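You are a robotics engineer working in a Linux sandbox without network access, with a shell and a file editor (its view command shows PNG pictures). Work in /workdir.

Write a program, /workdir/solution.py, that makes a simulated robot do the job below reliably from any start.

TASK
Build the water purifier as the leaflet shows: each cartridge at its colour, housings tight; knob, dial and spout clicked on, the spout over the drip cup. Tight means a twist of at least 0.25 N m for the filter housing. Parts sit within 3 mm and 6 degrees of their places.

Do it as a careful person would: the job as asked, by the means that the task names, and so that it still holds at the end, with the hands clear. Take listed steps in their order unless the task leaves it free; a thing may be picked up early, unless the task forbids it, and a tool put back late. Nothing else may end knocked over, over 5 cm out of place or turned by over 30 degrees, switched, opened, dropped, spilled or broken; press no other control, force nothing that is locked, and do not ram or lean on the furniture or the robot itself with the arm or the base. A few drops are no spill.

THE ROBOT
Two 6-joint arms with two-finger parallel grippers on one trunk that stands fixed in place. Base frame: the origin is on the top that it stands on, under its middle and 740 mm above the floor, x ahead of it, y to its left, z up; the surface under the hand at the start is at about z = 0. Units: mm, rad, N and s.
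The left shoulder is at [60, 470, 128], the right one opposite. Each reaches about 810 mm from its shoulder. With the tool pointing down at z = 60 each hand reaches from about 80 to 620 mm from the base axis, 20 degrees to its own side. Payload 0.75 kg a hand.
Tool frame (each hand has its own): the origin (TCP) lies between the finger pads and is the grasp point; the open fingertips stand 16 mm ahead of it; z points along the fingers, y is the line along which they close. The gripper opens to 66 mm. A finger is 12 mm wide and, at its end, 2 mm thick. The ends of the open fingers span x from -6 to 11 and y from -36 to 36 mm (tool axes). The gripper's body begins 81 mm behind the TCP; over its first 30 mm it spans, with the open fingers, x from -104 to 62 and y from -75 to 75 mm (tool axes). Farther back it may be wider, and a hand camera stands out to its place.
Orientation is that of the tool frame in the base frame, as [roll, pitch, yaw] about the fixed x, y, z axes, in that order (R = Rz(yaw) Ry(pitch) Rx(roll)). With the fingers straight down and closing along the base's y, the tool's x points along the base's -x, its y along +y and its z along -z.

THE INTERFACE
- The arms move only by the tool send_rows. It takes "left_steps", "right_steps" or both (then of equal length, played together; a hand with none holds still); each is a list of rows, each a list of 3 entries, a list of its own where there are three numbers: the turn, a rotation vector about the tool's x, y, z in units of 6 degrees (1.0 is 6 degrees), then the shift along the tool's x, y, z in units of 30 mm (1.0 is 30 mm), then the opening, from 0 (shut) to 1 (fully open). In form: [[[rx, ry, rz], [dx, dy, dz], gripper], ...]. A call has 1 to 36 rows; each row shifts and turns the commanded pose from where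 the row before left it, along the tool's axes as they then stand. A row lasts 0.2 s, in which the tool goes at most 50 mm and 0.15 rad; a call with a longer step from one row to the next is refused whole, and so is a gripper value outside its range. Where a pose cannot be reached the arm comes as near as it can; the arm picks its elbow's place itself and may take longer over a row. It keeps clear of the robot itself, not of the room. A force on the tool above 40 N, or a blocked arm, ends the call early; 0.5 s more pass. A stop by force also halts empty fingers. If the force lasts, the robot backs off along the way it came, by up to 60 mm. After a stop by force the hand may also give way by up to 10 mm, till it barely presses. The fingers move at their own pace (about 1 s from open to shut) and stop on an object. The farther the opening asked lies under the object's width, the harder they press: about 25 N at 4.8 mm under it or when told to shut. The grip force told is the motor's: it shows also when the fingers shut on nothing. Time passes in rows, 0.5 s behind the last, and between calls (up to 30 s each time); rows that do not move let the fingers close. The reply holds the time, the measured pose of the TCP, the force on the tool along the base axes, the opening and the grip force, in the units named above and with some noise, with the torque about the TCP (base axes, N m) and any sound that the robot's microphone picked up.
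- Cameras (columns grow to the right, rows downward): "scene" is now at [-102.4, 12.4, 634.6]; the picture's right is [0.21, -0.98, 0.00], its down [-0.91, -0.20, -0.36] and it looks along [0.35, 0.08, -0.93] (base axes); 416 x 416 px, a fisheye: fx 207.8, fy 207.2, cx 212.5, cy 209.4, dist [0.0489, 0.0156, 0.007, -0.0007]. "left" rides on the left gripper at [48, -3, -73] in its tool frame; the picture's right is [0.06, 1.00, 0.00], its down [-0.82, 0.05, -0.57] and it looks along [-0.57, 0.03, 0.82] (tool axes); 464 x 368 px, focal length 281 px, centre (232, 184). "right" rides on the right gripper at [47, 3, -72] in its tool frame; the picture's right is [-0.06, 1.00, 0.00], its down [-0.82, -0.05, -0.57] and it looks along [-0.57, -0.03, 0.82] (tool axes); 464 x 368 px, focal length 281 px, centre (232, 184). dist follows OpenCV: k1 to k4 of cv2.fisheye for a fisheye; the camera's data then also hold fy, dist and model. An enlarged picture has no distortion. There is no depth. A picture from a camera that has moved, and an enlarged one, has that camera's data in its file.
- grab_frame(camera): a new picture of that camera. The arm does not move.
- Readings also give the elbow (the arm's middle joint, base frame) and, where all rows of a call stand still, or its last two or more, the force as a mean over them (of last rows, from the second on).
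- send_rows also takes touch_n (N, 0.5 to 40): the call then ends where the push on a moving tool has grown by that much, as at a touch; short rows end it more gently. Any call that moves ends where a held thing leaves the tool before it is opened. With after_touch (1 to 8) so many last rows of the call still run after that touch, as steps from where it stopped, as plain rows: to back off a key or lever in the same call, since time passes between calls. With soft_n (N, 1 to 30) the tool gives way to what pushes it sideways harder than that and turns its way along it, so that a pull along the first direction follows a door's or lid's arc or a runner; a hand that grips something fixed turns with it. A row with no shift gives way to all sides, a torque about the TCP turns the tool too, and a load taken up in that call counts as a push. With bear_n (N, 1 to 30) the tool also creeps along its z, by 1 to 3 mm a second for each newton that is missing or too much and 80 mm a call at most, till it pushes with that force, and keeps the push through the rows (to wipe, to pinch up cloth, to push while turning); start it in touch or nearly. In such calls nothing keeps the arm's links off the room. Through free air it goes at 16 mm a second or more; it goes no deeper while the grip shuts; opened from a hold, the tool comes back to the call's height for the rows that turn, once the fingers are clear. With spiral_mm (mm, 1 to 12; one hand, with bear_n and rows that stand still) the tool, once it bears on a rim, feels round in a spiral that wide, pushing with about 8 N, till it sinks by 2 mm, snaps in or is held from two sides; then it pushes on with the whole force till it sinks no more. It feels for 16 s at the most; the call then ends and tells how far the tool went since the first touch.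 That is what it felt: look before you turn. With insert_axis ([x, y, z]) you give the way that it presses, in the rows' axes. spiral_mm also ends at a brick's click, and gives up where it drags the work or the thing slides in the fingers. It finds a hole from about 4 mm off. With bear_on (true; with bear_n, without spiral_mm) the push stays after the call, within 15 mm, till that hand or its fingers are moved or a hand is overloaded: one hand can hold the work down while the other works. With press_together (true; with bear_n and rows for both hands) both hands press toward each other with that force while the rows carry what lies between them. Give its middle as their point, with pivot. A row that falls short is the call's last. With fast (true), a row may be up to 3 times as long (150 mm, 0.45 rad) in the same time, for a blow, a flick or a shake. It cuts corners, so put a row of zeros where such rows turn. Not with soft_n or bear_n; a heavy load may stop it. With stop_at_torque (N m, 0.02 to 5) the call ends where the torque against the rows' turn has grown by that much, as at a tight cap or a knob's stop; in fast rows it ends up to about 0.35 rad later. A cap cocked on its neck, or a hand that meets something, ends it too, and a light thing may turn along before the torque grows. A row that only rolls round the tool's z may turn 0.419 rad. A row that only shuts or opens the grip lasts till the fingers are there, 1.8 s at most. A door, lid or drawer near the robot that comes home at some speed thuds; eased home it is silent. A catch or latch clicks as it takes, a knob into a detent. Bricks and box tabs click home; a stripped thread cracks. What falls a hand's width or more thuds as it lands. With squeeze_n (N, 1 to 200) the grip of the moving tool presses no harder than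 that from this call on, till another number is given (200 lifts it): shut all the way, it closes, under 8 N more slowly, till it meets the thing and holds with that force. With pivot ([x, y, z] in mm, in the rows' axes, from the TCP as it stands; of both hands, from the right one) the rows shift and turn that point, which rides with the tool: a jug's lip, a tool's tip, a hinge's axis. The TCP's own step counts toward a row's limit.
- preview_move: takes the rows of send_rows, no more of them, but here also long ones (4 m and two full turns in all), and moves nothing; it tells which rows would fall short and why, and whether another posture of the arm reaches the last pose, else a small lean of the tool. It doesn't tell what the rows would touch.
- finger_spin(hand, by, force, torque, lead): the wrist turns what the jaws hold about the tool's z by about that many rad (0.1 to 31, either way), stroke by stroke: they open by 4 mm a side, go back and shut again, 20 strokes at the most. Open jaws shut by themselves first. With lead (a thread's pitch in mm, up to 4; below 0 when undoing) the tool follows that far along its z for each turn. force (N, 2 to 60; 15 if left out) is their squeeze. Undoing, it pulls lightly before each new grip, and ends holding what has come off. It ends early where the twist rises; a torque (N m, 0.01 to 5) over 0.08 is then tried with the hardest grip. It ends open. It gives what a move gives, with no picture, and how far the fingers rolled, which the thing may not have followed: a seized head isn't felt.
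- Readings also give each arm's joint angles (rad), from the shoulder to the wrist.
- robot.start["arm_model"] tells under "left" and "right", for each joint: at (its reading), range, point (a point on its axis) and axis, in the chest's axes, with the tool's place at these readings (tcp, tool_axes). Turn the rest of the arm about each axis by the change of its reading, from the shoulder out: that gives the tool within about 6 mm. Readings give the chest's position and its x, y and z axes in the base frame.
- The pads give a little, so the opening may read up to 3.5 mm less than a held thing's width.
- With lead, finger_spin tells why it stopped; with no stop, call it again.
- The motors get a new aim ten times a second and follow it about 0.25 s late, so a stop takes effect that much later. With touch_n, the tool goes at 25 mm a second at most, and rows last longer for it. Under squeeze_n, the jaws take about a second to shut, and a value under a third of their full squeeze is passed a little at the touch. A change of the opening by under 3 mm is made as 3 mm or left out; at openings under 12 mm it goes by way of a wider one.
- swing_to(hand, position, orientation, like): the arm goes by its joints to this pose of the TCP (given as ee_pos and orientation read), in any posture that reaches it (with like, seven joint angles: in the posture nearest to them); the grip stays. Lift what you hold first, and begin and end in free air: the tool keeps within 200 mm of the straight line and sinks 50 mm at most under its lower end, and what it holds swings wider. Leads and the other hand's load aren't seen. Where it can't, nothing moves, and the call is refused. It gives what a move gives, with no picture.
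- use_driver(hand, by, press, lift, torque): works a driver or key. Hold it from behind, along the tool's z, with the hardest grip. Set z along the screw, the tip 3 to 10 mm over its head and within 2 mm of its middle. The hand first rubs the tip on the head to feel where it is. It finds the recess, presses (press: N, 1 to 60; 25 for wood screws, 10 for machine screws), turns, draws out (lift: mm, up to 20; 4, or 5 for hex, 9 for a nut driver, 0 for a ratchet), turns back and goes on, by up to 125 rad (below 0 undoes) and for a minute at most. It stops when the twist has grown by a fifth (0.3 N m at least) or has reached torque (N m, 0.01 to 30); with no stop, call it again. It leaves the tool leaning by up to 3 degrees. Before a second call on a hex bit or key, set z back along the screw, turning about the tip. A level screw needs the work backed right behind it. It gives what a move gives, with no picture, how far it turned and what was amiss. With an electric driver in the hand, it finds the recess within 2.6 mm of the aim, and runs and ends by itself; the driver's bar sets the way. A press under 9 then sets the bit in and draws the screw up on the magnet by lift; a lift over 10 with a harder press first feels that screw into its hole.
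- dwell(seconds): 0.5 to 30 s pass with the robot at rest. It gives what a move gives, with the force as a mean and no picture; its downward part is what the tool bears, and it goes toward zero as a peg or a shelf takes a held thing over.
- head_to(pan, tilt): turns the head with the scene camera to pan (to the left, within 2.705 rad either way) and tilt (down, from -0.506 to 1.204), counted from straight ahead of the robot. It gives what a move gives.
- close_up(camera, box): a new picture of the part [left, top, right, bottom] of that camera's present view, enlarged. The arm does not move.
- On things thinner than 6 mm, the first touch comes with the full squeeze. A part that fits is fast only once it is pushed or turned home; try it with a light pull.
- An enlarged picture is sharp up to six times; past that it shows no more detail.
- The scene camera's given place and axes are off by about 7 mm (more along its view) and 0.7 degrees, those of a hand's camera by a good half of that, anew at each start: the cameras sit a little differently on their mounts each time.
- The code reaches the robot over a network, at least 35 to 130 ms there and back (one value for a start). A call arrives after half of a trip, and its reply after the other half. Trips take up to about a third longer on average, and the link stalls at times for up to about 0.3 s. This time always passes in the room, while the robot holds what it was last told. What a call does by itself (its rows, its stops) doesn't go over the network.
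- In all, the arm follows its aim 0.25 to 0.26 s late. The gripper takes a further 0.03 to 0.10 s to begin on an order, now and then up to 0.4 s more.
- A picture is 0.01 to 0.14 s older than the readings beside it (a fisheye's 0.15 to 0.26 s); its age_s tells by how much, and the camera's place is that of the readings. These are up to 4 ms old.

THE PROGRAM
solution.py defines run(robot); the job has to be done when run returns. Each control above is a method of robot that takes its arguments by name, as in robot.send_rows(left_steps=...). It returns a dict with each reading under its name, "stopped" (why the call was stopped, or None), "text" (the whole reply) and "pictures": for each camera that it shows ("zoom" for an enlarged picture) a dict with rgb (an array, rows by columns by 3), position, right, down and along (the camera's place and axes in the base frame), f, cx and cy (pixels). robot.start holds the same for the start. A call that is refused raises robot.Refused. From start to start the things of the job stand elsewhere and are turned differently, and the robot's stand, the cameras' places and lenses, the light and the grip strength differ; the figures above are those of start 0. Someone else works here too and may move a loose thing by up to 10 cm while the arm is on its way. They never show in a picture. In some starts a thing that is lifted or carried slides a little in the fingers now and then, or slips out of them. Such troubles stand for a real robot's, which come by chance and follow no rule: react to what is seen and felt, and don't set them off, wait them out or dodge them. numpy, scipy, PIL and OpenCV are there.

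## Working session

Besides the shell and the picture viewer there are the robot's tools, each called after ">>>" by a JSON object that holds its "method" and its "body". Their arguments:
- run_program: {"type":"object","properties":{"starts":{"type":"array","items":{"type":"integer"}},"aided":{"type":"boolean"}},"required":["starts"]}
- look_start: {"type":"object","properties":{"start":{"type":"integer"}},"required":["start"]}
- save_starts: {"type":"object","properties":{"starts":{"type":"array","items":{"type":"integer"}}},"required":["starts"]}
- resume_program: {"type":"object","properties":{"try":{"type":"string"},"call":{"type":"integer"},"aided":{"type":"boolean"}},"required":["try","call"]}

Start 0 reads:
t: 0.0
left_ee_pos: [324.5, 139.8, 218.5]
left_orientation: [3.124, -0.014, 3.136]
left_contact_force: [0.2, -0.1, 0.6]
left_moment: [0.03, 0.03, 0.0]
left_grip_width: 66.0
left_finger_force: 0.0
left_joint angles: [0.895, 0.234, 0.0, 1.295, 0.0, 1.634, 0.888]
left_elbow: [140.0, 369.9, 405.8]
right_ee_pos: [310.2, -168.7, 286.3]
right_orientation: [-3.128, -0.014, -3.136]
right_contact_force: [-0.1, -0.3, 0.3]
right_moment: [-0.05, 0.02, 0.05]
right_grip_width: 66.0
right_finger_force: 0.1
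right_joint angles: [0.876, 0.152, 0.0, 1.182, 0.002, 1.829, 0.871]
right_elbow: [126.9, -389.9, 416.2]
chest position: [0.0, -0.0, 128.2]
chest axes: [[1.0, -0.0004, 0.0], [0.0004, 1.0, 0.0], [0.0, 0.0, 1.0]]
head pan, tilt: [0.211, 1.201]
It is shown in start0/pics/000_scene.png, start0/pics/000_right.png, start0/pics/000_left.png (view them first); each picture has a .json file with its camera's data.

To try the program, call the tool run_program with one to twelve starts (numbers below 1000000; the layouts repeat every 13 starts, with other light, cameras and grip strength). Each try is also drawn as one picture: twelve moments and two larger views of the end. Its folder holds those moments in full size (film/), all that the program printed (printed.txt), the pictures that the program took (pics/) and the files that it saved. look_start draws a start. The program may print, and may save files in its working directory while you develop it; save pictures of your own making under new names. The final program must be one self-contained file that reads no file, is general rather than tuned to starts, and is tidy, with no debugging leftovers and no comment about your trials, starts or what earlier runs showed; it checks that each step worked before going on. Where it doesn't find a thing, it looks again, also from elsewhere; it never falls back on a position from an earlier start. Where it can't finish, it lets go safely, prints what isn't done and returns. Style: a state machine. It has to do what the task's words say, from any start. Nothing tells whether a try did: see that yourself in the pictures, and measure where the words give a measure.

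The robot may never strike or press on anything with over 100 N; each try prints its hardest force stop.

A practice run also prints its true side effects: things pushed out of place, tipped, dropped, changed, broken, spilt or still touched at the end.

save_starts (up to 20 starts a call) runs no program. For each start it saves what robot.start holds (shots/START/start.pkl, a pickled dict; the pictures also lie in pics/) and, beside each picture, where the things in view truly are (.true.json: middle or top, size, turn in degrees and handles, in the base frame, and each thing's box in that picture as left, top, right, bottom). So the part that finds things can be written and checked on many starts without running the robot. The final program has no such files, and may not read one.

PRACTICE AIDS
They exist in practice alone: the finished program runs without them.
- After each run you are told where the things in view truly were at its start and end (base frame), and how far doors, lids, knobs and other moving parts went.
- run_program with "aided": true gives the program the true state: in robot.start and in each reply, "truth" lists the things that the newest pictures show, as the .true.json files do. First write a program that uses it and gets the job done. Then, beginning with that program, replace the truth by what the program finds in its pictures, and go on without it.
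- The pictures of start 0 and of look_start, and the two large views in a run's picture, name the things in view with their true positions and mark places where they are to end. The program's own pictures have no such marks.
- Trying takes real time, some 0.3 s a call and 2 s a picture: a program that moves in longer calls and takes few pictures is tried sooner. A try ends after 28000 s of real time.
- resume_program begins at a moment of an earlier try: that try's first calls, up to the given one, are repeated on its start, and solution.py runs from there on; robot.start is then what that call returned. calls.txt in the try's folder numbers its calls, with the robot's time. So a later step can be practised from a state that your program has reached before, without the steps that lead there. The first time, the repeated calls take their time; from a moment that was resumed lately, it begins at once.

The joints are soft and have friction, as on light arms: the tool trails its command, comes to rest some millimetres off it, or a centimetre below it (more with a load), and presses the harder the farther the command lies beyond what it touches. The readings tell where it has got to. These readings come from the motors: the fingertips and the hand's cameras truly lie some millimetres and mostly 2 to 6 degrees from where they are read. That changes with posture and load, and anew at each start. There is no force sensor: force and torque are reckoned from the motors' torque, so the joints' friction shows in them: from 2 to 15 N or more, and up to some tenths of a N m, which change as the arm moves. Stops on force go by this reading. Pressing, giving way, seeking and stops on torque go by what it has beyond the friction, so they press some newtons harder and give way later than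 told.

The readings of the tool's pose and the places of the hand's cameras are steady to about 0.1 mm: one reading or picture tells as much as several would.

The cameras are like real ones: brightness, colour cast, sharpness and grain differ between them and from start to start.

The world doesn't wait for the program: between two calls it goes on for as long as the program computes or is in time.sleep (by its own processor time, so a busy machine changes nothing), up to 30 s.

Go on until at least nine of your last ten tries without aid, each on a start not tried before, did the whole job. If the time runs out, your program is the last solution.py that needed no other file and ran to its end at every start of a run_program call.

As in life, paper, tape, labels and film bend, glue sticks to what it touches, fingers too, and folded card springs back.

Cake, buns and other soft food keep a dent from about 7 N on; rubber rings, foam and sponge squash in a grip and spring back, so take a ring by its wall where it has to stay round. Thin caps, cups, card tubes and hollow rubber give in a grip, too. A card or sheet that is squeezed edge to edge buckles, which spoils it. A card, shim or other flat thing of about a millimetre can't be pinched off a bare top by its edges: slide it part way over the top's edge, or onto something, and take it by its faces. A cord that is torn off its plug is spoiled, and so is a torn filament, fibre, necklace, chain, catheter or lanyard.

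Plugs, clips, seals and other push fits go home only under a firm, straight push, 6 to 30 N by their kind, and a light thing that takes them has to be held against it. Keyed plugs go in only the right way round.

```bash
cd /workdir; ls -laR . | head -50; nproc; free -g; python3 -c "import numpy, scipy, cv2, PIL; print(numpy.__version__, scipy.__version__, cv2.__version__, PIL.__version__)"; python3 --version
```

```text
.:
total 16
drwxr-xr-x  4 agent agent 4096 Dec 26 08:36 .
drwxr-xr-x 22 root  root  4096 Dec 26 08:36 ..
drwxr-xr-x  2 agent agent 4096 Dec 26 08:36 pics
drwxr-xr-x  3 agent agent 4096 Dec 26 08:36 start0

./pics:
total 8
drwxr-xr-x 2 agent agent 4096 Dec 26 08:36 .
drwxr-xr-x 4 agent agent 4096 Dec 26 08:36 ..

./start0:
total 12
drwxr-xr-x 3 agent agent 4096 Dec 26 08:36 .
drwxr-xr-x 4 agent agent 4096 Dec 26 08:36 ..
drwxr-xr-x 2 agent agent 4096 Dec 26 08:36 pics

./start0/pics:
total 680
drwxr-xr-x 2 agent agent   4096 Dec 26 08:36 .
drwxr-xr-x 3 agent agent   4096 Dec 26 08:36 ..
-rw-r--r-- 1 agent agent    192 Jan  1  1970 000_left.json
-rw-r--r-- 1 agent agent 209125 Jan  1  1970 000_left.png
-rw-r--r-- 1 agent agent    198 Jan  1  1970 000_right.json
-rw-r--r-- 1 agent agent 214928 Jan  1  1970 000_right.png
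-rw-r--r-- 1 agent agent    268 Jan  1  1970 000_scene.json
-rw-r--r-- 1 agent agent 243201 Jan  1  1970 000_scene.png
2
               total        used        free      shared  buff/cache   available
Mem:               3           0           3           0           0           3
Swap:              0           0           0
2.3.5 1.16.1 4.12.0 12.3.0
Python 3.13.15
```

View /workdir/start0/pics/000_scene.png

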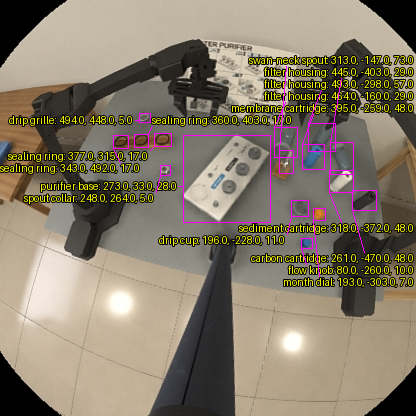

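View /workdir/start0/pics/000_right.png

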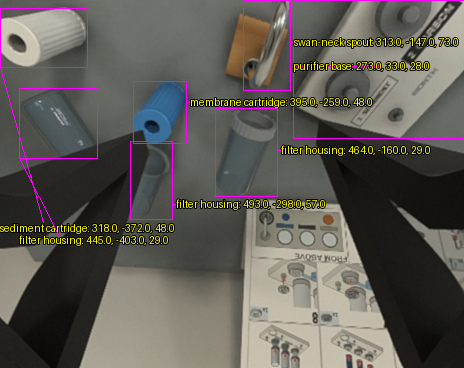

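View /workdir/start0/pics/000_left.png

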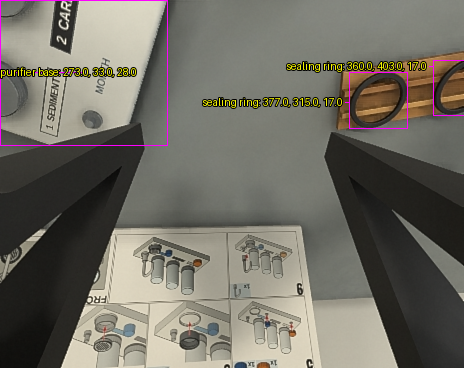

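>>> {"method": "save_starts", "body": {"starts": [0,1,2,3,4,5,6,7,8,9,10,11,12]}}

```text
shots/0: start.pkl, pics/000_scene.true.json, pics/000_right.true.json, pics/000_left.true.json
shots/1: start.pkl, pics/000_scene.true.json, pics/000_right.true.json, pics/000_left.true.json
shots/2: start.pkl, pics/000_scene.true.json, pics/000_right.true.json, pics/000_left.true.json
shots/3: start.pkl, pics/000_scene.true.json, pics/000_right.true.json, pics/000_left.true.json
shots/4: start.pkl, pics/000_scene.true.json, pics/000_right.true.json, pics/000_left.true.json
shots/5: start.pkl, pics/000_scene.true.json, pics/000_right.true.json, pics/000_left.true.json
shots/6: start.pkl, pics/000_scene.true.json, pics/000_right.true.json, pics/000_left.true.json
shots/7: start.pkl, pics/000_scene.true.json, pics/000_right.true.json, pics/000_left.true.json
shots/8: start.pkl, pics/000_scene.true.json, pics/000_right.true.json, pics/000_left.true.json
shots/9: start.pkl, pics/000_scene.true.json, pics/000_right.true.json, pics/000_left.true.json
shots/10: start.pkl, pics/000_scene.true.json, pics/000_right.true.json, pics/000_left.true.json
shots/11: start.pkl, pics/000_scene.true.json, pics/000_right.true.json, pics/000_left.true.json
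shots/12: start.pkl, pics/000_scene.true.json, pics/000_right.true.json, pics/000_left.true.json
```

```bash
cd /workdir; cat start0/pics/*.json; echo; ls -R shots | head -30
```

```text
{"position": [277.1, 136.4, 292.9], "right": [-0.054, 0.9984, 0.0173], "down": [0.825, 0.0348, 0.564], "along": [0.5625, 0.0448, -0.8255], "f": 281.2, "cx": 232.0, "cy": 184.0, "age_s": 0.111}{"position": [264.4, -164.8, 358.2], "right": [0.0537, 0.9984, -0.0163], "down": [0.8253, -0.0353, 0.5636], "along": [0.5621, -0.0437, -0.8259], "f": 281.2, "cx": 232.0, "cy": 184.0, "age_s": 0.103}{"position": [-102.4, 12.4, 634.6], "right": [0.2093, -0.9779, 0.0], "down": [-0.9114, -0.195, -0.3624], "along": [0.3543, 0.0758, -0.932], "f": 207.8, "cx": 212.5, "cy": 209.4, "fy": 207.2, "dist": [0.0489, 0.0156, 0.007, -0.0007], "model": "fisheye", "age_s": 0.231}
shots:
0
1
10
11
12
2
3
4
5
6
7
8
9

shots/0:
pics
start.pkl

shots/0/pics:
000_left.json
000_left.png
000_left.true.json
000_right.json
000_right.png
000_right.true.json
000_scene.json
000_scene.png
000_scene.true.json
```

```bash
cd /workdir; cat shots/0/pics/000_scene.true.json; echo; python3 -c "
import pickle
s=pickle.load(open('shots/0/start.pkl','rb'))
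for k,v in s.items():
    if k=='pictures':
        for c,p in v.items(): print(c,{a:(b if a!='rgb' else b.shape) for a,b in p.items()})
    else: print(k,':',v)
"
```

```text
{"time_s": 0.0, "things": [{"name": "purifier base", "centre": [273.0, 33.0, 28.0], "size": [324.0, 150.0, 56.0], "yaw": 156.0, "tilt": 0, "foot_top_z": [0.0, 56.0], "box": [183, 135, 270, 222]}, {"name": "sealing ring", "centre": [377.0, 315.0, 17.0], "size": [59.0, 59.0, 5.0], "yaw": -79.0, "tilt": 0, "foot_top_z": [14.0, 19.0], "box": [154, 133, 171, 146]}, {"name": "sediment cartridge", "centre": [318.0, -372.0, 48.0], "size": [40.0, 40.0, 95.0], "yaw": -26.0, "tilt": 0, "foot_top_z": [0.0, 95.0], "box": [329, 170, 353, 192]}, {"name": "sealing ring", "centre": [360.0, 403.0, 17.0], "size": [59.0, 59.0, 5.0], "yaw": -79.0, "tilt": 0, "foot_top_z": [14.0, 19.0], "box": [134, 134, 148, 147]}, {"name": "carbon cartridge", "centre": [261.0, -470.0, 48.0], "size": [40.0, 40.0, 95.0], "yaw": -103.0, "tilt": 0, "foot_top_z": [0.0, 95.0], "box": [352, 190, 376, 210]}, {"name": "sealing ring", "centre": [343.0, 492.0, 17.0], "size": [59.0, 59.0, 5.0], "yaw": -79.0, "tilt": 0, "foot_top_z": [14.0, 19.0], "box": [113, 135, 128, 148]}, {"name": "membrane cartridge", "centre": [395.0, -259.0, 48.0], "size": [40.0, 40.0, 95.0], "yaw": 60.0, "tilt": 0, "foot_top_z": [0.0, 95.0], "box": [302, 144, 324, 169]}, {"name": "spout collar", "centre": [248.0, 264.0, 5.0], "size": [36.0, 36.0, 10.0], "yaw": -68.0, "tilt": 0, "foot_top_z": [0.0, 10.0], "box": [160, 165, 170, 175]}, {"name": "drip cup", "centre": [196.0, -228.0, 11.0], "size": [54.0, 54.0, 22.0], "yaw": 112.0, "tilt": 0, "foot_top_z": [0.0, 22.0], "box": [291, 200, 308, 216]}, {"name": "drip grille", "centre": [494.0, 448.0, 5.0], "size": [47.0, 47.0, 9.0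], "yaw": -50.0, "tilt": 0, "foot_top_z": [0.0, 9.0], "box": [139, 113, 150, 122]}, {"name": "filter housing", "centre": [464.0, -160.0, 29.0], "size": [59.0, 59.0, 113.0], "yaw": -14.0, "tilt": 91, "foot_top_z": [-2.0, 59.0], "box": [274, 127, 297, 157]}, {"name": "filter housing", "centre": [493.0, -298.0, 57.0], "size": [59.0, 59.0, 113.0], "yaw": -85.0, "tilt": 0, "foot_top_z": [0.0, 113.0], "box": [308, 123, 335, 151]}, {"name": "filter housing", "centre": [445.0, -403.0, 29.0], "size": [59.0, 59.0, 113.0], "yaw": -160.0, "tilt": 91, "foot_top_z": [-2.0, 59.0], "box": [330, 142, 353, 174]}, {"name": "swan-neck spout", "centre": [313.0, -147.0, 73.0], "size": [22.0, 84.0, 125.0], "yaw": -104.0, "tilt": 4, "foot_top_z": [8.0, 138.0], "box": [279, 150, 293, 173]}, {"name": "flow knob", "centre": [80.0, -260.0, 10.0], "size": [30.0, 29.0, 20.0], "yaw": 38.0, "tilt": 0, "foot_top_z": [0.0, 20.0], "box": [301, 238, 312, 248]}, {"name": "month dial", "centre": [193.0, -303.0, 7.0], "size": [40.0, 40.0, 14.0], "yaw": 97.0, "tilt": 0, "foot_top_z": [0.0, 14.0], "box": [313, 208, 325, 220]}]}
stopped : None
text : t: 0.0
left_ee_pos: [324.5, 139.8, 218.5]
left_orientation: [3.124, -0.014, 3.136]
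left_contact_force: [0.2, -0.1, 0.6]
left_moment: [0.03, 0.03, 0.0]
left_grip_width: 66.0
left_finger_force: 0.0
left_joint angles: [0.895, 0.234, 0.0, 1.295, 0.0, 1.634, 0.888]
left_elbow: [140.0, 369.9, 405.8]
right_ee_pos: [310.2, -168.7, 286.3]
right_orientation: [-3.128, -0.014, -3.136]
right_contact_force: [-0.1, -0.3, 0.3]
right_moment: [-0.05, 0.02, 0.05]
right_grip_width: 66.0
right_finger_force: 0.1
right_joint angles: [0.876, 0.152, 0.0, 1.182, 0.002, 1.829, 0.871]
right_elbow: [126.9, -389.9, 416.2]
chest position: [0.0, -0.0, 128.2]
chest axes: [[1.0, -0.0004, 0.0], [0.0004, 1.0, 0.0], [0.0, 0.0, 1.0]]
head pan, tilt: [0.211, 1.201]
t : 0.0
left_ee_pos : [324.5, 139.8, 218.5]
left_orientation : [3.124, -0.014, 3.136]
left_contact_force : [0.2, -0.1, 0.6]
left_moment : [0.03, 0.03, 0.0]
left_grip_width : 66.0
left_finger_force : 0.0
left_joint angles : [0.895, 0.234, 0.0, 1.295, 0.0, 1.634, 0.888]
left_elbow : [140.0, 369.9, 405.8]
right_ee_pos : [310.2, -168.7, 286.3]
right_orientation : [-3.128, -0.014, -3.136]
right_contact_force : [-0.1, -0.3, 0.3]
right_moment : [-0.05, 0.02, 0.05]
right_grip_width : 66.0
right_finger_force : 0.1
right_joint angles : [0.876, 0.152, 0.0, 1.182, 0.002, 1.829, 0.871]
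right_elbow : [126.9, -389.9, 416.2]
chest position : [0.0, -0.0, 128.2]
chest axes : [[1.0, -0.0004, 0.0], [0.0004, 1.0, 0.0], [0.0, 0.0, 1.0]]
head pan, tilt : [0.211, 1.201]
scene {'position': array([-102.4,   12.4,  634.6]), 'right': array([ 0.2093, -0.9779,  0.    ]), 'down': array([-0.9114, -0.195 , -0.3624]), 'along': array([ 0.3543,  0.0758, -0.932 ]), 'f': 207.8, 'cx': 212.5, 'cy': 209.4, 'fy': 207.2, 'dist': array([ 0.0489,  0.0156,  0.007 , -0.0007]), 'model': 'fisheye', 'age_s': 0.231, 'rgb': (416, 416, 3)}
right {'position': array([ 264.4, -164.8,  358.2]), 'right': array([ 0.0537,  0.9984, -0.0163]), 'down': array([ 0.8253, -0.0353,  0.5636]), 'along': array([ 0.5621, -0.0437, -0.8259]), 'f': 281.2, 'cx': 232.0, 'cy': 184.0, 'age_s': 0.103, 'rgb': (368, 464, 3)}
left {'position': array([277.1, 136.4, 292.9]), 'right': array([-0.054 ,  0.9984,  0.0173]), 'down': array([0.825 , 0.0348, 0.564 ]), 'along': array([ 0.5625,  0.0448, -0.8255]), 'f': 281.2, 'cx': 232.0, 'cy': 184.0, 'age_s': 0.111, 'rgb': (368, 464, 3)}
arm_model : {'left': {'at': [0.89483, 0.23405, 0.0, 1.29591, 0.0007, 1.63433, 0.88872], 'range': [[-3.05433, 3.05433], [-1.81514, 1.22173], [0.0, 0.0], [0.03491, 3.10669], [-3.05433, 3.05433], [-1.8326, 2.19911], [-3.05433, 3.05433]], 'point': [[60.0, 470.0, -48.0], [60.0, 470.0, 0.0], [60.0, 470.0, 0.0], [139.8, 370.5, 278.0], [264.8, 214.7, 286.2], [327.3, 136.7, 290.3], [325.8, 138.5, 185.6]], 'axis': [[0.0, 0.0, -1.0], [0.7801, 0.6257, 0.0], [0.0, 0.0, 0.0], [0.7801, 0.6257, 0.0], [-0.6252, 0.7794, -0.0409], [0.7801, 0.6257, -0.0007], [0.0147, -0.0172, 0.9997]], 'slides': [False, False, False, False, False, False, False], 'tcp': [324.5, 140.1, 90.6], 'tool_axes': [[-0.9999, 0.0052, 0.014], [0.0055, 0.9998, 0.0171], [-0.0139, 0.0172, -0.9998]]},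 'right': {'at': [0.8765, 0.15237, 0.0, 1.18089, 0.00227, 1.82928, 0.87057], 'range': [[-3.05433, 3.05433], [-1.81514, 1.22173], [0.0, 0.0], [0.03491, 3.10669], [-3.05433, 3.05433], [-1.8326, 2.19911], [-3.05433, 3.05433]], 'point': [[60.0, -470.0, -48.0], [60.0, -470.0, 0.0], [60.0, -470.0, 0.0], [126.8, -389.8, 287.5], [251.2, -240.4, 334.6], [313.4, -165.7, 358.1], [311.8, -167.2, 253.4]], 'axis': [[0.0, 0.0, 1.0], [-0.7685, 0.6398, 0.0], [0.0, 0.0, 0.0], [-0.7685, 0.6398, 0.0], [0.6219, 0.747, 0.2352], [-0.7689, 0.6394, 0.0022], [-0.0151, -0.0147, -0.9998]], 'slides': [False, False, False, False, False, False, False], 'tcp': [310.4, -168.6, 158.4], 'tool_axes': [[-0.9999, -0.0057, 0.0144], [-0.0059, 0.9999, -0.0146], [-0.0143, -0.0147, -0.9998]]}}
```

```bash
cd /workdir; python3 -c "
from PIL import Image
ims=[Image.open(f'shots/{i}/pics/000_scene.png').crop((20,20,416,320)) for i in range(13)]
W=Image.new('RGB',(396*4,300*4))
for i,m in enumerate(ims): W.paste(m,((i%4)*396,(i//4)*300))
W.save('/tmp/a.png')
"
```

```text
(no output)
```

View /tmp/a.png

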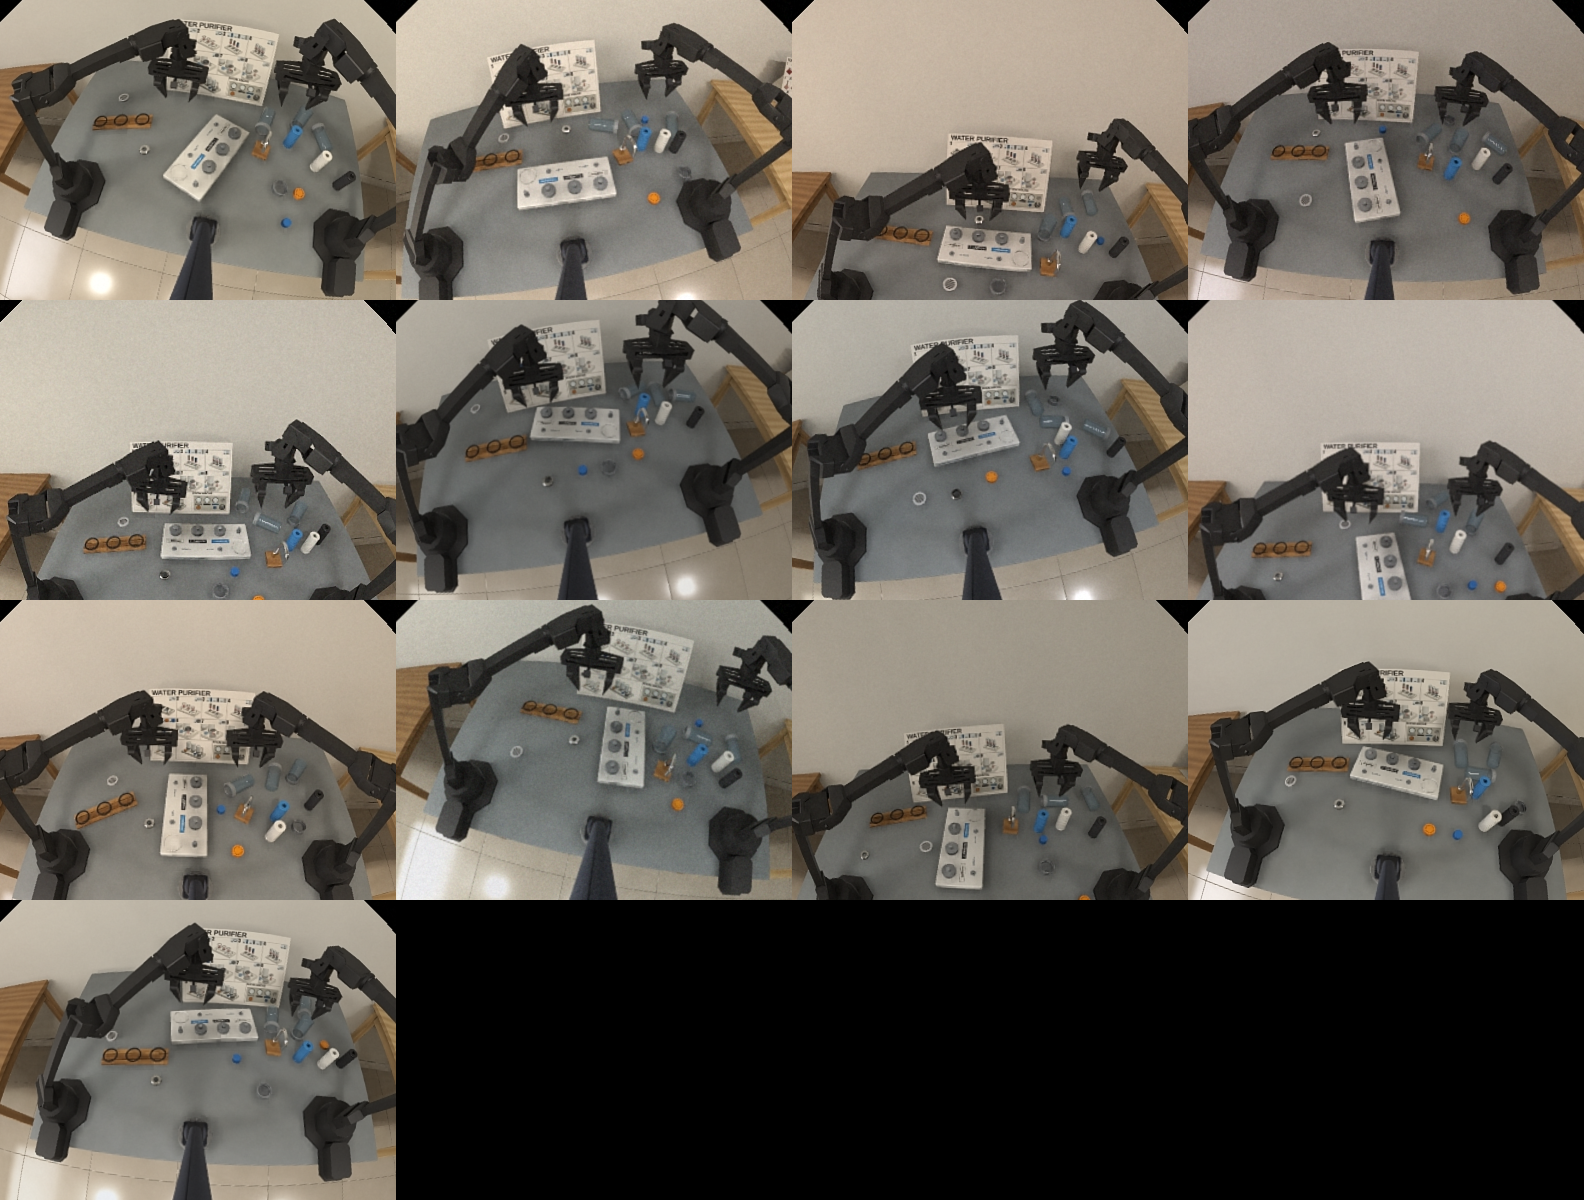

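```bash
cd /workdir; cat > solution.py <<'EOF'
import numpy as np, pickle
from PIL import Image
def run(robot):
    r=robot.swing_to(hand='left',position=[300,400,280],orientation=[3.1416,0,3.1416])
    print(r['text'])
    r=robot.swing_to(hand='right',position=[300,-400,300],orientation=[3.1416,0,3.1416])
    print(r['text'])
    r=robot.head_to(pan=0,tilt=0.75)
    print(r['text'], r['pictures'].keys())
    r=robot.grab_frame(camera='scene')
    print(r['text'])
    for box in ([140,130,280,250],[150,140,220,200],[200,140,270,200],[150,180,220,240],[200,180,270,240]):
        r=robot.close_up(camera='scene',box=box)
        print(r['text'], {k:(v if k!='rgb' else v.shape) for k,v in r['pictures']['zoom'].items()})
EOF
python3 - <<'EOF'
import json
for i in range(13):
    print('---',i)
    T={}
    for c in ('scene',):
        for t in json.load(open(f'/workdir/shots/{i}/pics/000_{c}.true.json'))['things']:
            print(t['name'].split()[-1][:4]+t['name'][:2],[int(x) for x in t['centre']],int(t['yaw']),t['tilt'] or '',end=' | ')
    print()
EOF
```

```text
--- 0
basepu [273, 33, 28] 156  | ringse [377, 315, 17] -79  | cartse [318, -372, 48] -26  | ringse [360, 403, 17] -79  | cartca [261, -470, 48] -103  | ringse [343, 492, 17] -79  | cartme [395, -259, 48] 60  | collsp [248, 264, 5] -68  | cupdr [196, -228, 11] 112  | grildr [494, 448, 5] -50  | housfi [464, -160, 29] -14 91 | housfi [493, -298, 57] -85  | housfi [445, -403, 29] -160 91 | spousw [313, -147, 73] -104 4 | knobfl [80, -260, 10] 38  | dialmo [193, -303, 7] 97  | 
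--- 1
basepu [243, -9, 28] 87  | ringse [394, 170, 17] -93  | cartse [324, -387, 48] -77  | ringse [399, 260, 17] -93  | cartca [311, -448, 48] -93  | cartme [344, -317, 48] 93  | collsp [487, -50, 5] 112  | cupdr [196, -439, 11] 104  | grildr [504, 209, 5] -167  | housfi [457, -195, 29] 67 91 | housfi [453, -311, 29] 4 91 | housfi [415, -480, 29] 157 91 | spousw [291, -237, 73] -80 4 | knobfl [476, -382, 10] 127  | dialmo [126, -290, 7] 80  | blocpe [313, -234, 14] -80  | 
--- 2
basepu [301, -5, 28] -94  | ringse [339, 240, 17] -92  | cartse [306, -378, 48] -127  | ringse [342, 330, 17] -92  | cartca [278, -508, 48] -112  | cartme [378, -317, 48] 9  | collsp [437, 26, 5] 36  | cupdr [158, -49, 11] -156  | grildr [160, 108, 5] -17  | housfi [368, -227, 57] -88  | housfi [486, -341, 29] 0 91 | housfi [524, -465, 29] 176 91 | spousw [210, -223, 73] -97 4 | knobfl [335, -463, 10] -86  | dialmo [85, -239, 7] -165  | blocpe [233, -226, 14] -97  | 
--- 3
basepu [274, 54, 28] 13  | ringse [379, 265, 17] -90  | cartse [352, -361, 48] 20  | ringse [379, 355, 17] -90  | cartca [291, -442, 48] -13  | ringse [379, 445, 17] -90  | cartme [299, -238, 48] -74  | collsp [483, 302, 5] -143  | cupdr [582, -276, 11] 93  | grildr [171, 277, 5] -36  | housfi [476, -173, 29] -42 91 | housfi [423, -277, 57] -80  | housfi [454, -461, 29] -131 91 | spousw [329, -147, 73] -103 4 | knobfl [502, 19, 10] -160  | dialmo [127, -276, 7] 83  | 
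--- 4
basepu [368, -38, 28] -89  | ringse [353, 227, 17] -79  | cartse [333, -438, 48] -56  | ringse [336, 315, 17] -79  | cartca [370, -507, 48] -167  | ringse [319, 404, 17] -79  | cartme [347, -369, 48] -92  | collsp [227, 102, 5] 127  | cupdr [171, -83, 11] 148  | grildr [448, 306, 5] 99  | housfi [582, -209, 29] -19 91 | housfi [448, -290, 29] -119 91 | housfi [478, -428, 57] -86  | spousw [270, -289, 73] -93 4 | knobfl [243, -137, 10] 95  | dialmo [134, -207, 7] 164  | 
--- 5
basepu [401, -55, 28] -103  | ringse [362, 173, 17] -90  | cartse [377, -386, 48] -158  | ringse [362, 263, 17] -90  | cartca [348, -519, 48] -57  | ringse [361, 353, 17] -90  | cartme [426, -316, 48] -80  | collsp [189, 72, 5] 56  | cupdr [198, -135, 11] -42  | grildr [600, 370, 5] -138  | housfi [535, -316, 29] -65 91 | housfi [501, -413, 29] 177 91 | housfi [486, -531, 29] -98 91 | spousw [326, -274, 73] -90 4 | knobfl [205, -48, 10] 6  | dialmo [237, -251, 7] 8  | 
--- 6
basepu [387, -44, 28] -82  | ringse [392, 214, 17] -85  | cartse [337, -382, 48] 146  | ringse [384, 304, 17] -85  | cartca [254, -598, 48] -47  | ringse [376, 394, 17] -85  | cartme [273, -380, 48] -94  | collsp [174, 41, 5] 81  | cupdr [565, -440, 11] -61  | grildr [177, 168, 5] 68  | housfi [535, -332, 29] -180 91 | housfi [419, -380, 29] 82 91 | housfi [365, -561, 29] 51 91 | spousw [228, -272, 73] -85 4 | knobfl [197, -358, 10] 136  | dialmo [217, -85, 7] 123  | 
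--- 7
basepu [266, 8, 28] -170  | ringse [352, 317, 17] -81  | cartse [373, -270, 48] -103  | ringse [338, 406, 17] -81  | cartca [311, -445, 48] 77  | ringse [324, 495, 17] -81  | cartme [475, -229, 48] -67  | collsp [224, 378, 5] 157  | cupdr [196, -198, 11] -99  | grildr [485, 167, 5] -178  | housfi [503, -117, 29] -102 91 | housfi [623, -239, 29] -51 91 | housfi [463, -359, 57] -124  | spousw [316, -147, 73] -109 4 | knobfl [215, -303, 10] -153  | dialmo [199, -410, 7] -120  | 
--- 8
basepu [265, 42, 28] -179  | ringse [303, 270, 17] -61  | cartse [181, -259, 48] -74  | ringse [259, 348, 17] -61  | cartca [310, -446, 48] 37  | ringse [215, 427, 17] -61  | cartme [257, -288, 48] -115  | collsp [217, 168, 5] -49  | cupdr [215, -374, 11] 154  | grildr [396, 353, 5] -85  | housfi [383, -158, 29] -57 91 | housfi [429, -303, 29] 160 91 | housfi [444, -401, 57] -96  | spousw [251, -159, 73] -117 4 | knobfl [281, -84, 10] 46  | dialmo [127, -136, 7] 40  | 
--- 9
basepu [327, -36, 28] 3  | ringse [423, 181, 17] -95  | cartse [316, -404, 48] -72  | ringse [432, 271, 17] -95  | cartca [255, -433, 48] -88  | ringse [440, 360, 17] -95  | cartme [317, -299, 48] 81  | collsp [310, 142, 5] 127  | cupdr [235, -280, 11] -179  | grildr [223, 337, 5] -138  | housfi [346, -172, 57] -97  | housfi [421, -318, 29] -98 91 | housfi [405, -482, 29] -176 91 | spousw [229, -182, 73] -103 4 | knobfl [513, -340, 10] -134  | dialmo [136, -244, 7] -30  | 
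--- 10
basepu [305, 68, 28] -3  | ringse [462, 265, 17] -77  | cartse [375, -313, 48] -88  | ringse [442, 353, 17] -77  | cartca [326, -443, 48] -117  | ringse [422, 441, 17] -77  | cartme [371, -222, 48] 86  | collsp [253, 446, 5] -11  | cupdr [203, -216, 11] -138  | grildr [299, 204, 5] 65  | housfi [500, -178, 29] 170 91 | housfi [488, -312, 29] -92 91 | housfi [496, -487, 29] -178 91 | spousw [363, -109, 73] -97 4 | knobfl [314, -228, 10] 9  | dialmo [68, -322, 7] -11  | 
--- 11
basepu [357, -3, 28] -100  | ringse [373, 223, 17] -86  | cartse [171, -320, 48] -119  | ringse [366, 313, 17] -86  | cartca [195, -393, 48] 96  | ringse [359, 402, 17] -86  | cartme [297, -301, 48] 77  | collsp [203, 188, 5] -73  | cupdr [251, -479, 11] 59  | grildr [277, 401, 5] 119  | housfi [462, -251, 29] 178 91 | housfi [370, -317, 29] 87 91 | housfi [480, -406, 29] 159 91 | spousw [260, -231, 73] -89 4 | knobfl [131, -218, 10] -12  | dialmo [143, -122, 7] -100  | 
--- 12
basepu [424, -43, 28] 98  | ringse [274, 148, 17] -87  | cartse [298, -483, 48] -101  | ringse [269, 238, 17] -87  | cartca [311, -578, 48] -4  | ringse [264, 328, 17] -87  | cartme [314, -375, 48] 105  | collsp [180, 143, 5] 23  | cupdr [164, -221, 11] 129  | grildr [357, 350, 5] 14  | housfi [475, -280, 29] -10 91 | housfi [427, -392, 57] -115  | housfi [573, -452, 29] -19 91 | spousw [326, -274, 73] -90 4 | knobfl [282, -130, 10] 156  | dialmo [394, -515, 7] 173  | 
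```

>>> {"method": "run_program", "body": {"starts": [0]}}

```text
start 0: the program ran to its end; ended at 5 s after 9 calls; force stops 0; side effects: none; picture: runs/002_start0/film.png
truly, at the start (base frame, mm): purifier base middle [273.0, 33.0, 28.0], turned 156.0 degrees; sealing ring middle [377.0, 315.0, 17.0], turned -79.0 degrees; sediment cartridge middle [318.0, -372.0, 48.0], turned -26.0 degrees; sealing ring middle [360.0, 403.0, 17.0], turned -79.0 degrees; carbon cartridge middle [261.0, -470.0, 48.0], turned -103.0 degrees; sealing ring middle [343.0, 492.0, 17.0], turned -79.0 degrees; membrane cartridge middle [395.0, -259.0, 48.0], turned 60.0 degrees; spout collar middle [248.0, 264.0, 5.0], turned -68.0 degrees; drip cup middle [196.0, -228.0, 11.0], turned 112.0 degrees; drip grille middle [494.0, 448.0, 5.0], turned -50.0 degrees; filter housing middle [464.0, -160.0, 29.0], turned -14.0 degrees; filter housing middle [493.0, -298.0, 57.0], turned -85.0 degrees; filter housing middle [445.0, -403.0, 29.0], turned -160.0 degrees; swan-neck spout middle [313.0, -147.0, 73.0], turned -104.0 degrees; flow knob middle [80.0, -260.0, 10.0], turned 38.0 degrees; month dial middle [193.0, -303.0, 7.0], turned 97.0 degrees
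truly, at the end (base frame, mm): purifier base middle [273.0, 33.0, 28.0], turned 156.0 degrees; sealing ring middle [377.0, 315.0, 17.0], turned -79.0 degrees; sediment cartridge middle [318.0, -372.0, 48.0], turned -26.0 degrees; sealing ring middle [360.0, 403.0, 17.0], turned -79.0 degrees; carbon cartridge middle [261.0, -470.0, 48.0], turned -103.0 degrees; sealing ring middle [343.0, 492.0, 17.0], turned -79.0 degrees; membrane cartridge middle [395.0, -259.0, 48.0], turned 60.0 degrees; spout collar middle [248.0, 264.0, 5.0], turned -68.0 degrees; drip cup middle [196.0, -228.0, 11.0], turned 112.0 degrees; drip grille middle [494.0, 448.0, 5.0], turned -50.0 degrees; filter housing middle [464.0, -160.0, 29.0], turned -14.0 degrees; filter housing middle [493.0, -298.0, 57.0], turned -85.0 degrees; filter housing middle [445.0, -403.0, 29.0], turned -160.0 degrees; swan-neck spout middle [313.0, -147.0, 73.0], turned -104.0 degrees; flow knob middle [80.0, -260.0, 10.0], turned 38.0 degrees; month dial middle [193.0, -303.0, 7.0], turned 97.0 degrees
6]
right_elbow: [23.9, -481.0, 431.9]
chest position: [0.0, -0.0, 128.2]
chest axes: [[1.0, 0.0, 0.0], [0.0, 1.0, 0.0], [0.0, 0.0, 1.0]]
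head pan, tilt: [0.211, 1.201]
t: 4.2
left_ee_pos: [301.4, 398.0, 276.0]
left_orientation: [3.137, -0.014, -3.142]
left_contact_force: [4.4, -1.9, 3.1]
left_moment: [-0.03, -0.06, 0.06]
left_grip_width: 66.0
left_finger_force: 0.0
left_joint angles: [0.29, -0.332, 0.0, 1.754, 0.0, 1.735, 0.29]
left_elbow: [19.9, 482.0, 431.2]
right_ee_pos: [300.9, -398.2, 295.5]
right_orientation: [-3.138, -0.017, -3.138]
right_contact_force: [5.1, 1.6, 5.1]
right_moment: [-0.06, 0.1, -0.07]
right_grip_width: 66.0
right_finger_force: 0.1
right_joint angles: [0.29, -0.321, 0.0, 1.677, 0.0, 1.803, 0.286]
right_elbow: [22.9, -481.0, 431.0]
chest position: [0.0, -0.0, 128.2]
chest axes: [[1.0, 0.0, 0.0], [0.0, 1.0, 0.0], [0.0, 0.0, 1.0]]
head pan, tilt: [0.0, 0.752] dict_keys([])
taken
2.75 times; it has an f, cx and cy of its own {'position': array([-71.2,  -0. , 668.3]), 'right': array([-1.e-04, -1.e+00,  0.e+00]), 'down': array([-6.829e-01,  1.000e-04, -7.305e-01]), 'along': array([ 7.305e-01, -1.000e-04, -6.829e-01]), 'f': 571.7, 'cx': 215.7, 'cy': 267.7, 'age_s': 0.225, 'rgb': (416, 416, 3)}
5.63 times; it has an f, cx and cy of its own {'position': array([-71.2,  -0. , 668.3]), 'right': array([-1.e-04, -1.e+00,  0.e+00]), 'down': array([-6.829e-01,  1.000e-04, -7.305e-01]), 'along': array([ 7.305e-01, -1.000e-04, -6.829e-01]), 'f': 1169.0, 'cx': 372.4, 'cy': 442.0, 'age_s': 0.212, 'rgb': (416, 416, 3)}
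5.64 times; it has an f, cx and cy of its own {'position': array([-71.2,  -0. , 668.3]), 'right': array([-1.e-04, -1.e+00,  0.e+00]), 'down': array([-6.829e-01,  1.000e-04, -7.305e-01]), 'along': array([ 7.305e-01, -1.000e-04, -6.829e-01]), 'f': 1172.9, 'cx': 73.0, 'cy': 442.1, 'age_s': 0.218, 'rgb': (416, 416, 3)}
5.77 times; it has an f, cx and cy of its own {'position': array([-71.2,  -0. , 668.3]), 'right': array([-1.e-04, -1.e+00,  0.e+00]), 'down': array([-6.829e-01,  1.000e-04, -7.305e-01]), 'along': array([ 7.305e-01, -1.000e-04, -6.829e-01]), 'f': 1198.8, 'cx': 372.0, 'cy': 204.2, 'age_s': 0.235, 'rgb': (416, 416, 3)}
5.80 times; it has an f, cx and cy of its own {'position': array([-71.2,  -0. , 668.3]), 'right': array([-1.e-04, -1.e+00,  0.e+00]), 'down': array([-6.829e-01,  1.000e-04, -7.305e-01]), 'along': array([ 7.305e-01, -1.000e-04, -6.829e-01]), 'f': 1205.0, 'cx': 72.9, 'cy': 204.2, 'age_s': 0.228, 'rgb': (416, 416, 3)}
```

```bash
cd /workdir; ls runs/002_start0 runs/002_start0/pics; cat runs/002_start0/calls.txt; python3 -c "
from PIL import Image
import glob
fs=sorted(glob.glob('runs/002_start0/pics/*zoom*.png')+glob.glob('runs/002_start0/pics/*close*.png'))
print(fs)
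W=Image.new('RGB',(416*3,416*2))
for i,f in enumerate(fs): W.paste(Image.open(f),((i%3)*416,(i//3)*416))
W.save('/tmp/a.png')
"
```

```text
runs/002_start0:
calls.txt
film
film.png
pics
printed.txt
solution.py

runs/002_start0/pics:
000_left.json
000_left.png
000_right.json
000_right.png
000_scene.json
000_scene.png
004_scene.json
004_scene.png
005_zoom.json
005_zoom.png
006_zoom.json
006_zoom.png
007_zoom.json
007_zoom.png
008_zoom.json
008_zoom.png
009_zoom.json
009_zoom.png
1 1.4 s swing_to
2 2.8 s swing_to
3 4.2 s head_to
4 4.2 s grab_frame
5 4.3 s close_up
6 4.5 s close_up
7 4.5 s close_up
8 4.6 s close_up
9 4.6 s close_up
['runs/002_start0/pics/005_zoom.png', 'runs/002_start0/pics/006_zoom.png', 'runs/002_start0/pics/007_zoom.png', 'runs/002_start0/pics/008_zoom.png', 'runs/002_start0/pics/009_zoom.png']
```

View /tmp/a.png

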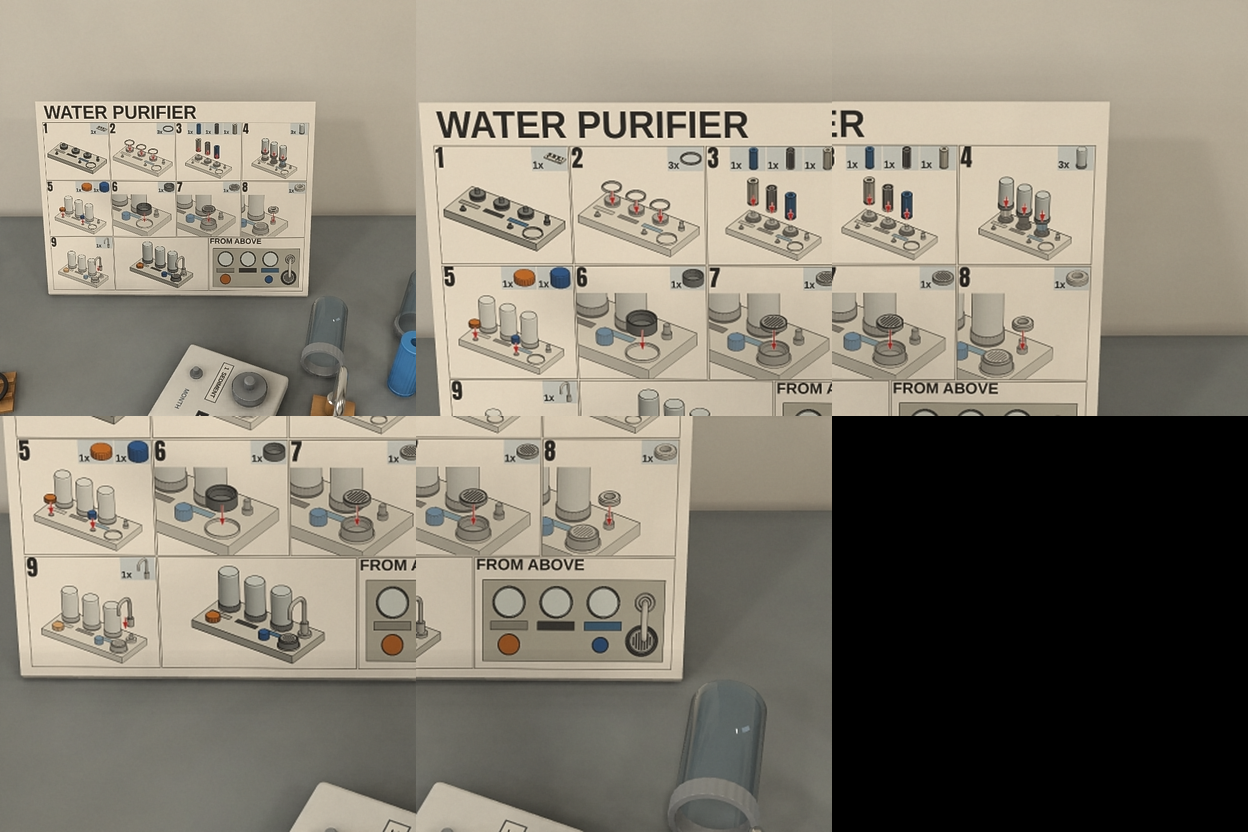

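View /workdir/runs/002_start0/film.png

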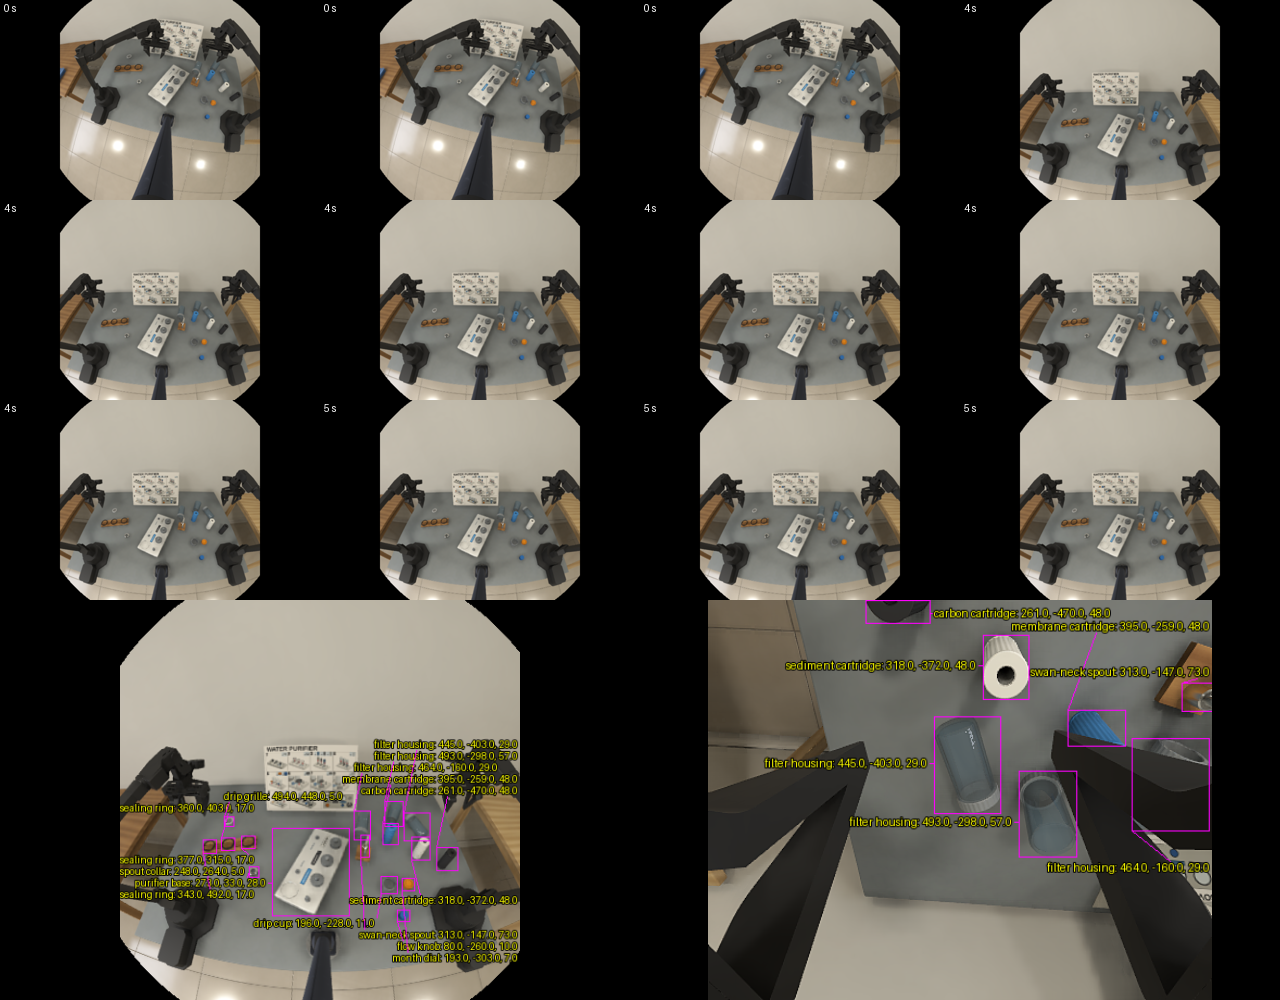

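```bash
cd /workdir; mkdir -p dev; cat > dev/x_base.py <<'EOF'
import numpy as np, pickle, time, os
from scipy.spatial.transform import Rotation as Rot
def Rm(rpy): return Rot.from_euler('xyz',rpy).as_matrix()
def rpy(R): return [float(x) for x in Rot.from_matrix(R).as_euler('xyz')]
def Rz(a): return Rot.from_euler('z',a).as_matrix()
def Ry(a): return Rot.from_euler('y',a).as_matrix()
DOWN=np.diag([-1.,1,-1])
SH={'left':np.array([60,470.]),'right':np.array([60,-470.])}
def proj(p,X):
    d=np.asarray(X,float)-p['position']
    return np.array([p['cx']+p['f']*(d@p['right'])/(d@p['along']),p['cy']+p['f']*(d@p['down'])/(d@p['along'])])
def short(r,h):
    return f"t={r['t']} p={r[h+'_ee_pos']} o={r[h+'_orientation']} F={r[h+'_contact_force']} M={r[h+'_moment']} w={r[h+'_grip_width']} g={r[h+'_finger_force']} stop={r['stopped']}"
def strip(r):
    return {k:v for k,v in r.items()}
EOF
cat dev/x_base.py > solution.py; cat >> solution.py <<'EOF'
def run(robot):
    t0=time.time()
    print(os.getcwd(), os.path.exists('/workdir/dev/x_base.py'), os.cpu_count())
    T=robot.start['truth']
    print(type(T), T if not isinstance(T,list) else T[:2])
    r=robot.swing_to(hand='left',position=[300,400,280],orientation=[3.1416,0,3.1416])
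    h='right'
    r=robot.swing_to(hand=h,position=[300,-300,250],orientation=[3.1416,0,3.1416]); print(short(r,h))
    for k in range(3):
        r=robot.send_rows(right_steps=[[[0,0,0],[0,0,0],1]]*2); print(short(r,h), list(r['pictures']), time.time()-t0)
    for k in range(3):
        r=robot.send_rows(right_steps=[[[0,0,0],[0,0,1/3],1]]); print(short(r,h), time.time()-t0)
    for k in range(6):
        r=robot.send_rows(right_steps=[[[0,0,0],[0,1/30,0],1]]); print(short(r,h), time.time()-t0)
    print(r['text'], r.keys())
    log=[]
    items=[('right',[196,-228,11]),('right',[80,-260,10]),('right',[193,-303,7]),('right',[313,-147,73]),('right',[464,-160,29]),('right',[493,-298,57]),('right',[318,-372,60]),('right',[360,-30,40]),('right',[200,50,40]),
           ('left',[248,264,5]),('left',[494,448,5]),('left',[377,315,17])]
    last='right'
    for h,X in items:
        if h!=last: robot.swing_to(hand=last,position=[300,-400,300],orientation=[3.1416,0,3.1416])
        last=h
        X=np.array(X,float); d=X[:2]-SH[h]; a=np.arctan2(d[1],d[0])
        R=Rz(a)@DOWN
        P=X+[0,0,110]-15*np.array([np.cos(a),np.sin(a),0]); P[2]=max(P[2],170)
        try: r=robot.swing_to(hand=h,position=P.tolist(),orientation=rpy(R))
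        except robot.Refused as e: print('ref',e); continue
        r=robot.grab_frame(camera=h); p=r['pictures'][h]
        u=proj(p,X); s=75 
        r=robot.close_up(camera=h,box=[int(u[0]-s),int(u[1]-s*.8),int(u[0]+s),int(u[1]+s*.8)]); print(u,time.time()-t0, r.keys())
EOF
```

```text
(no output)
```

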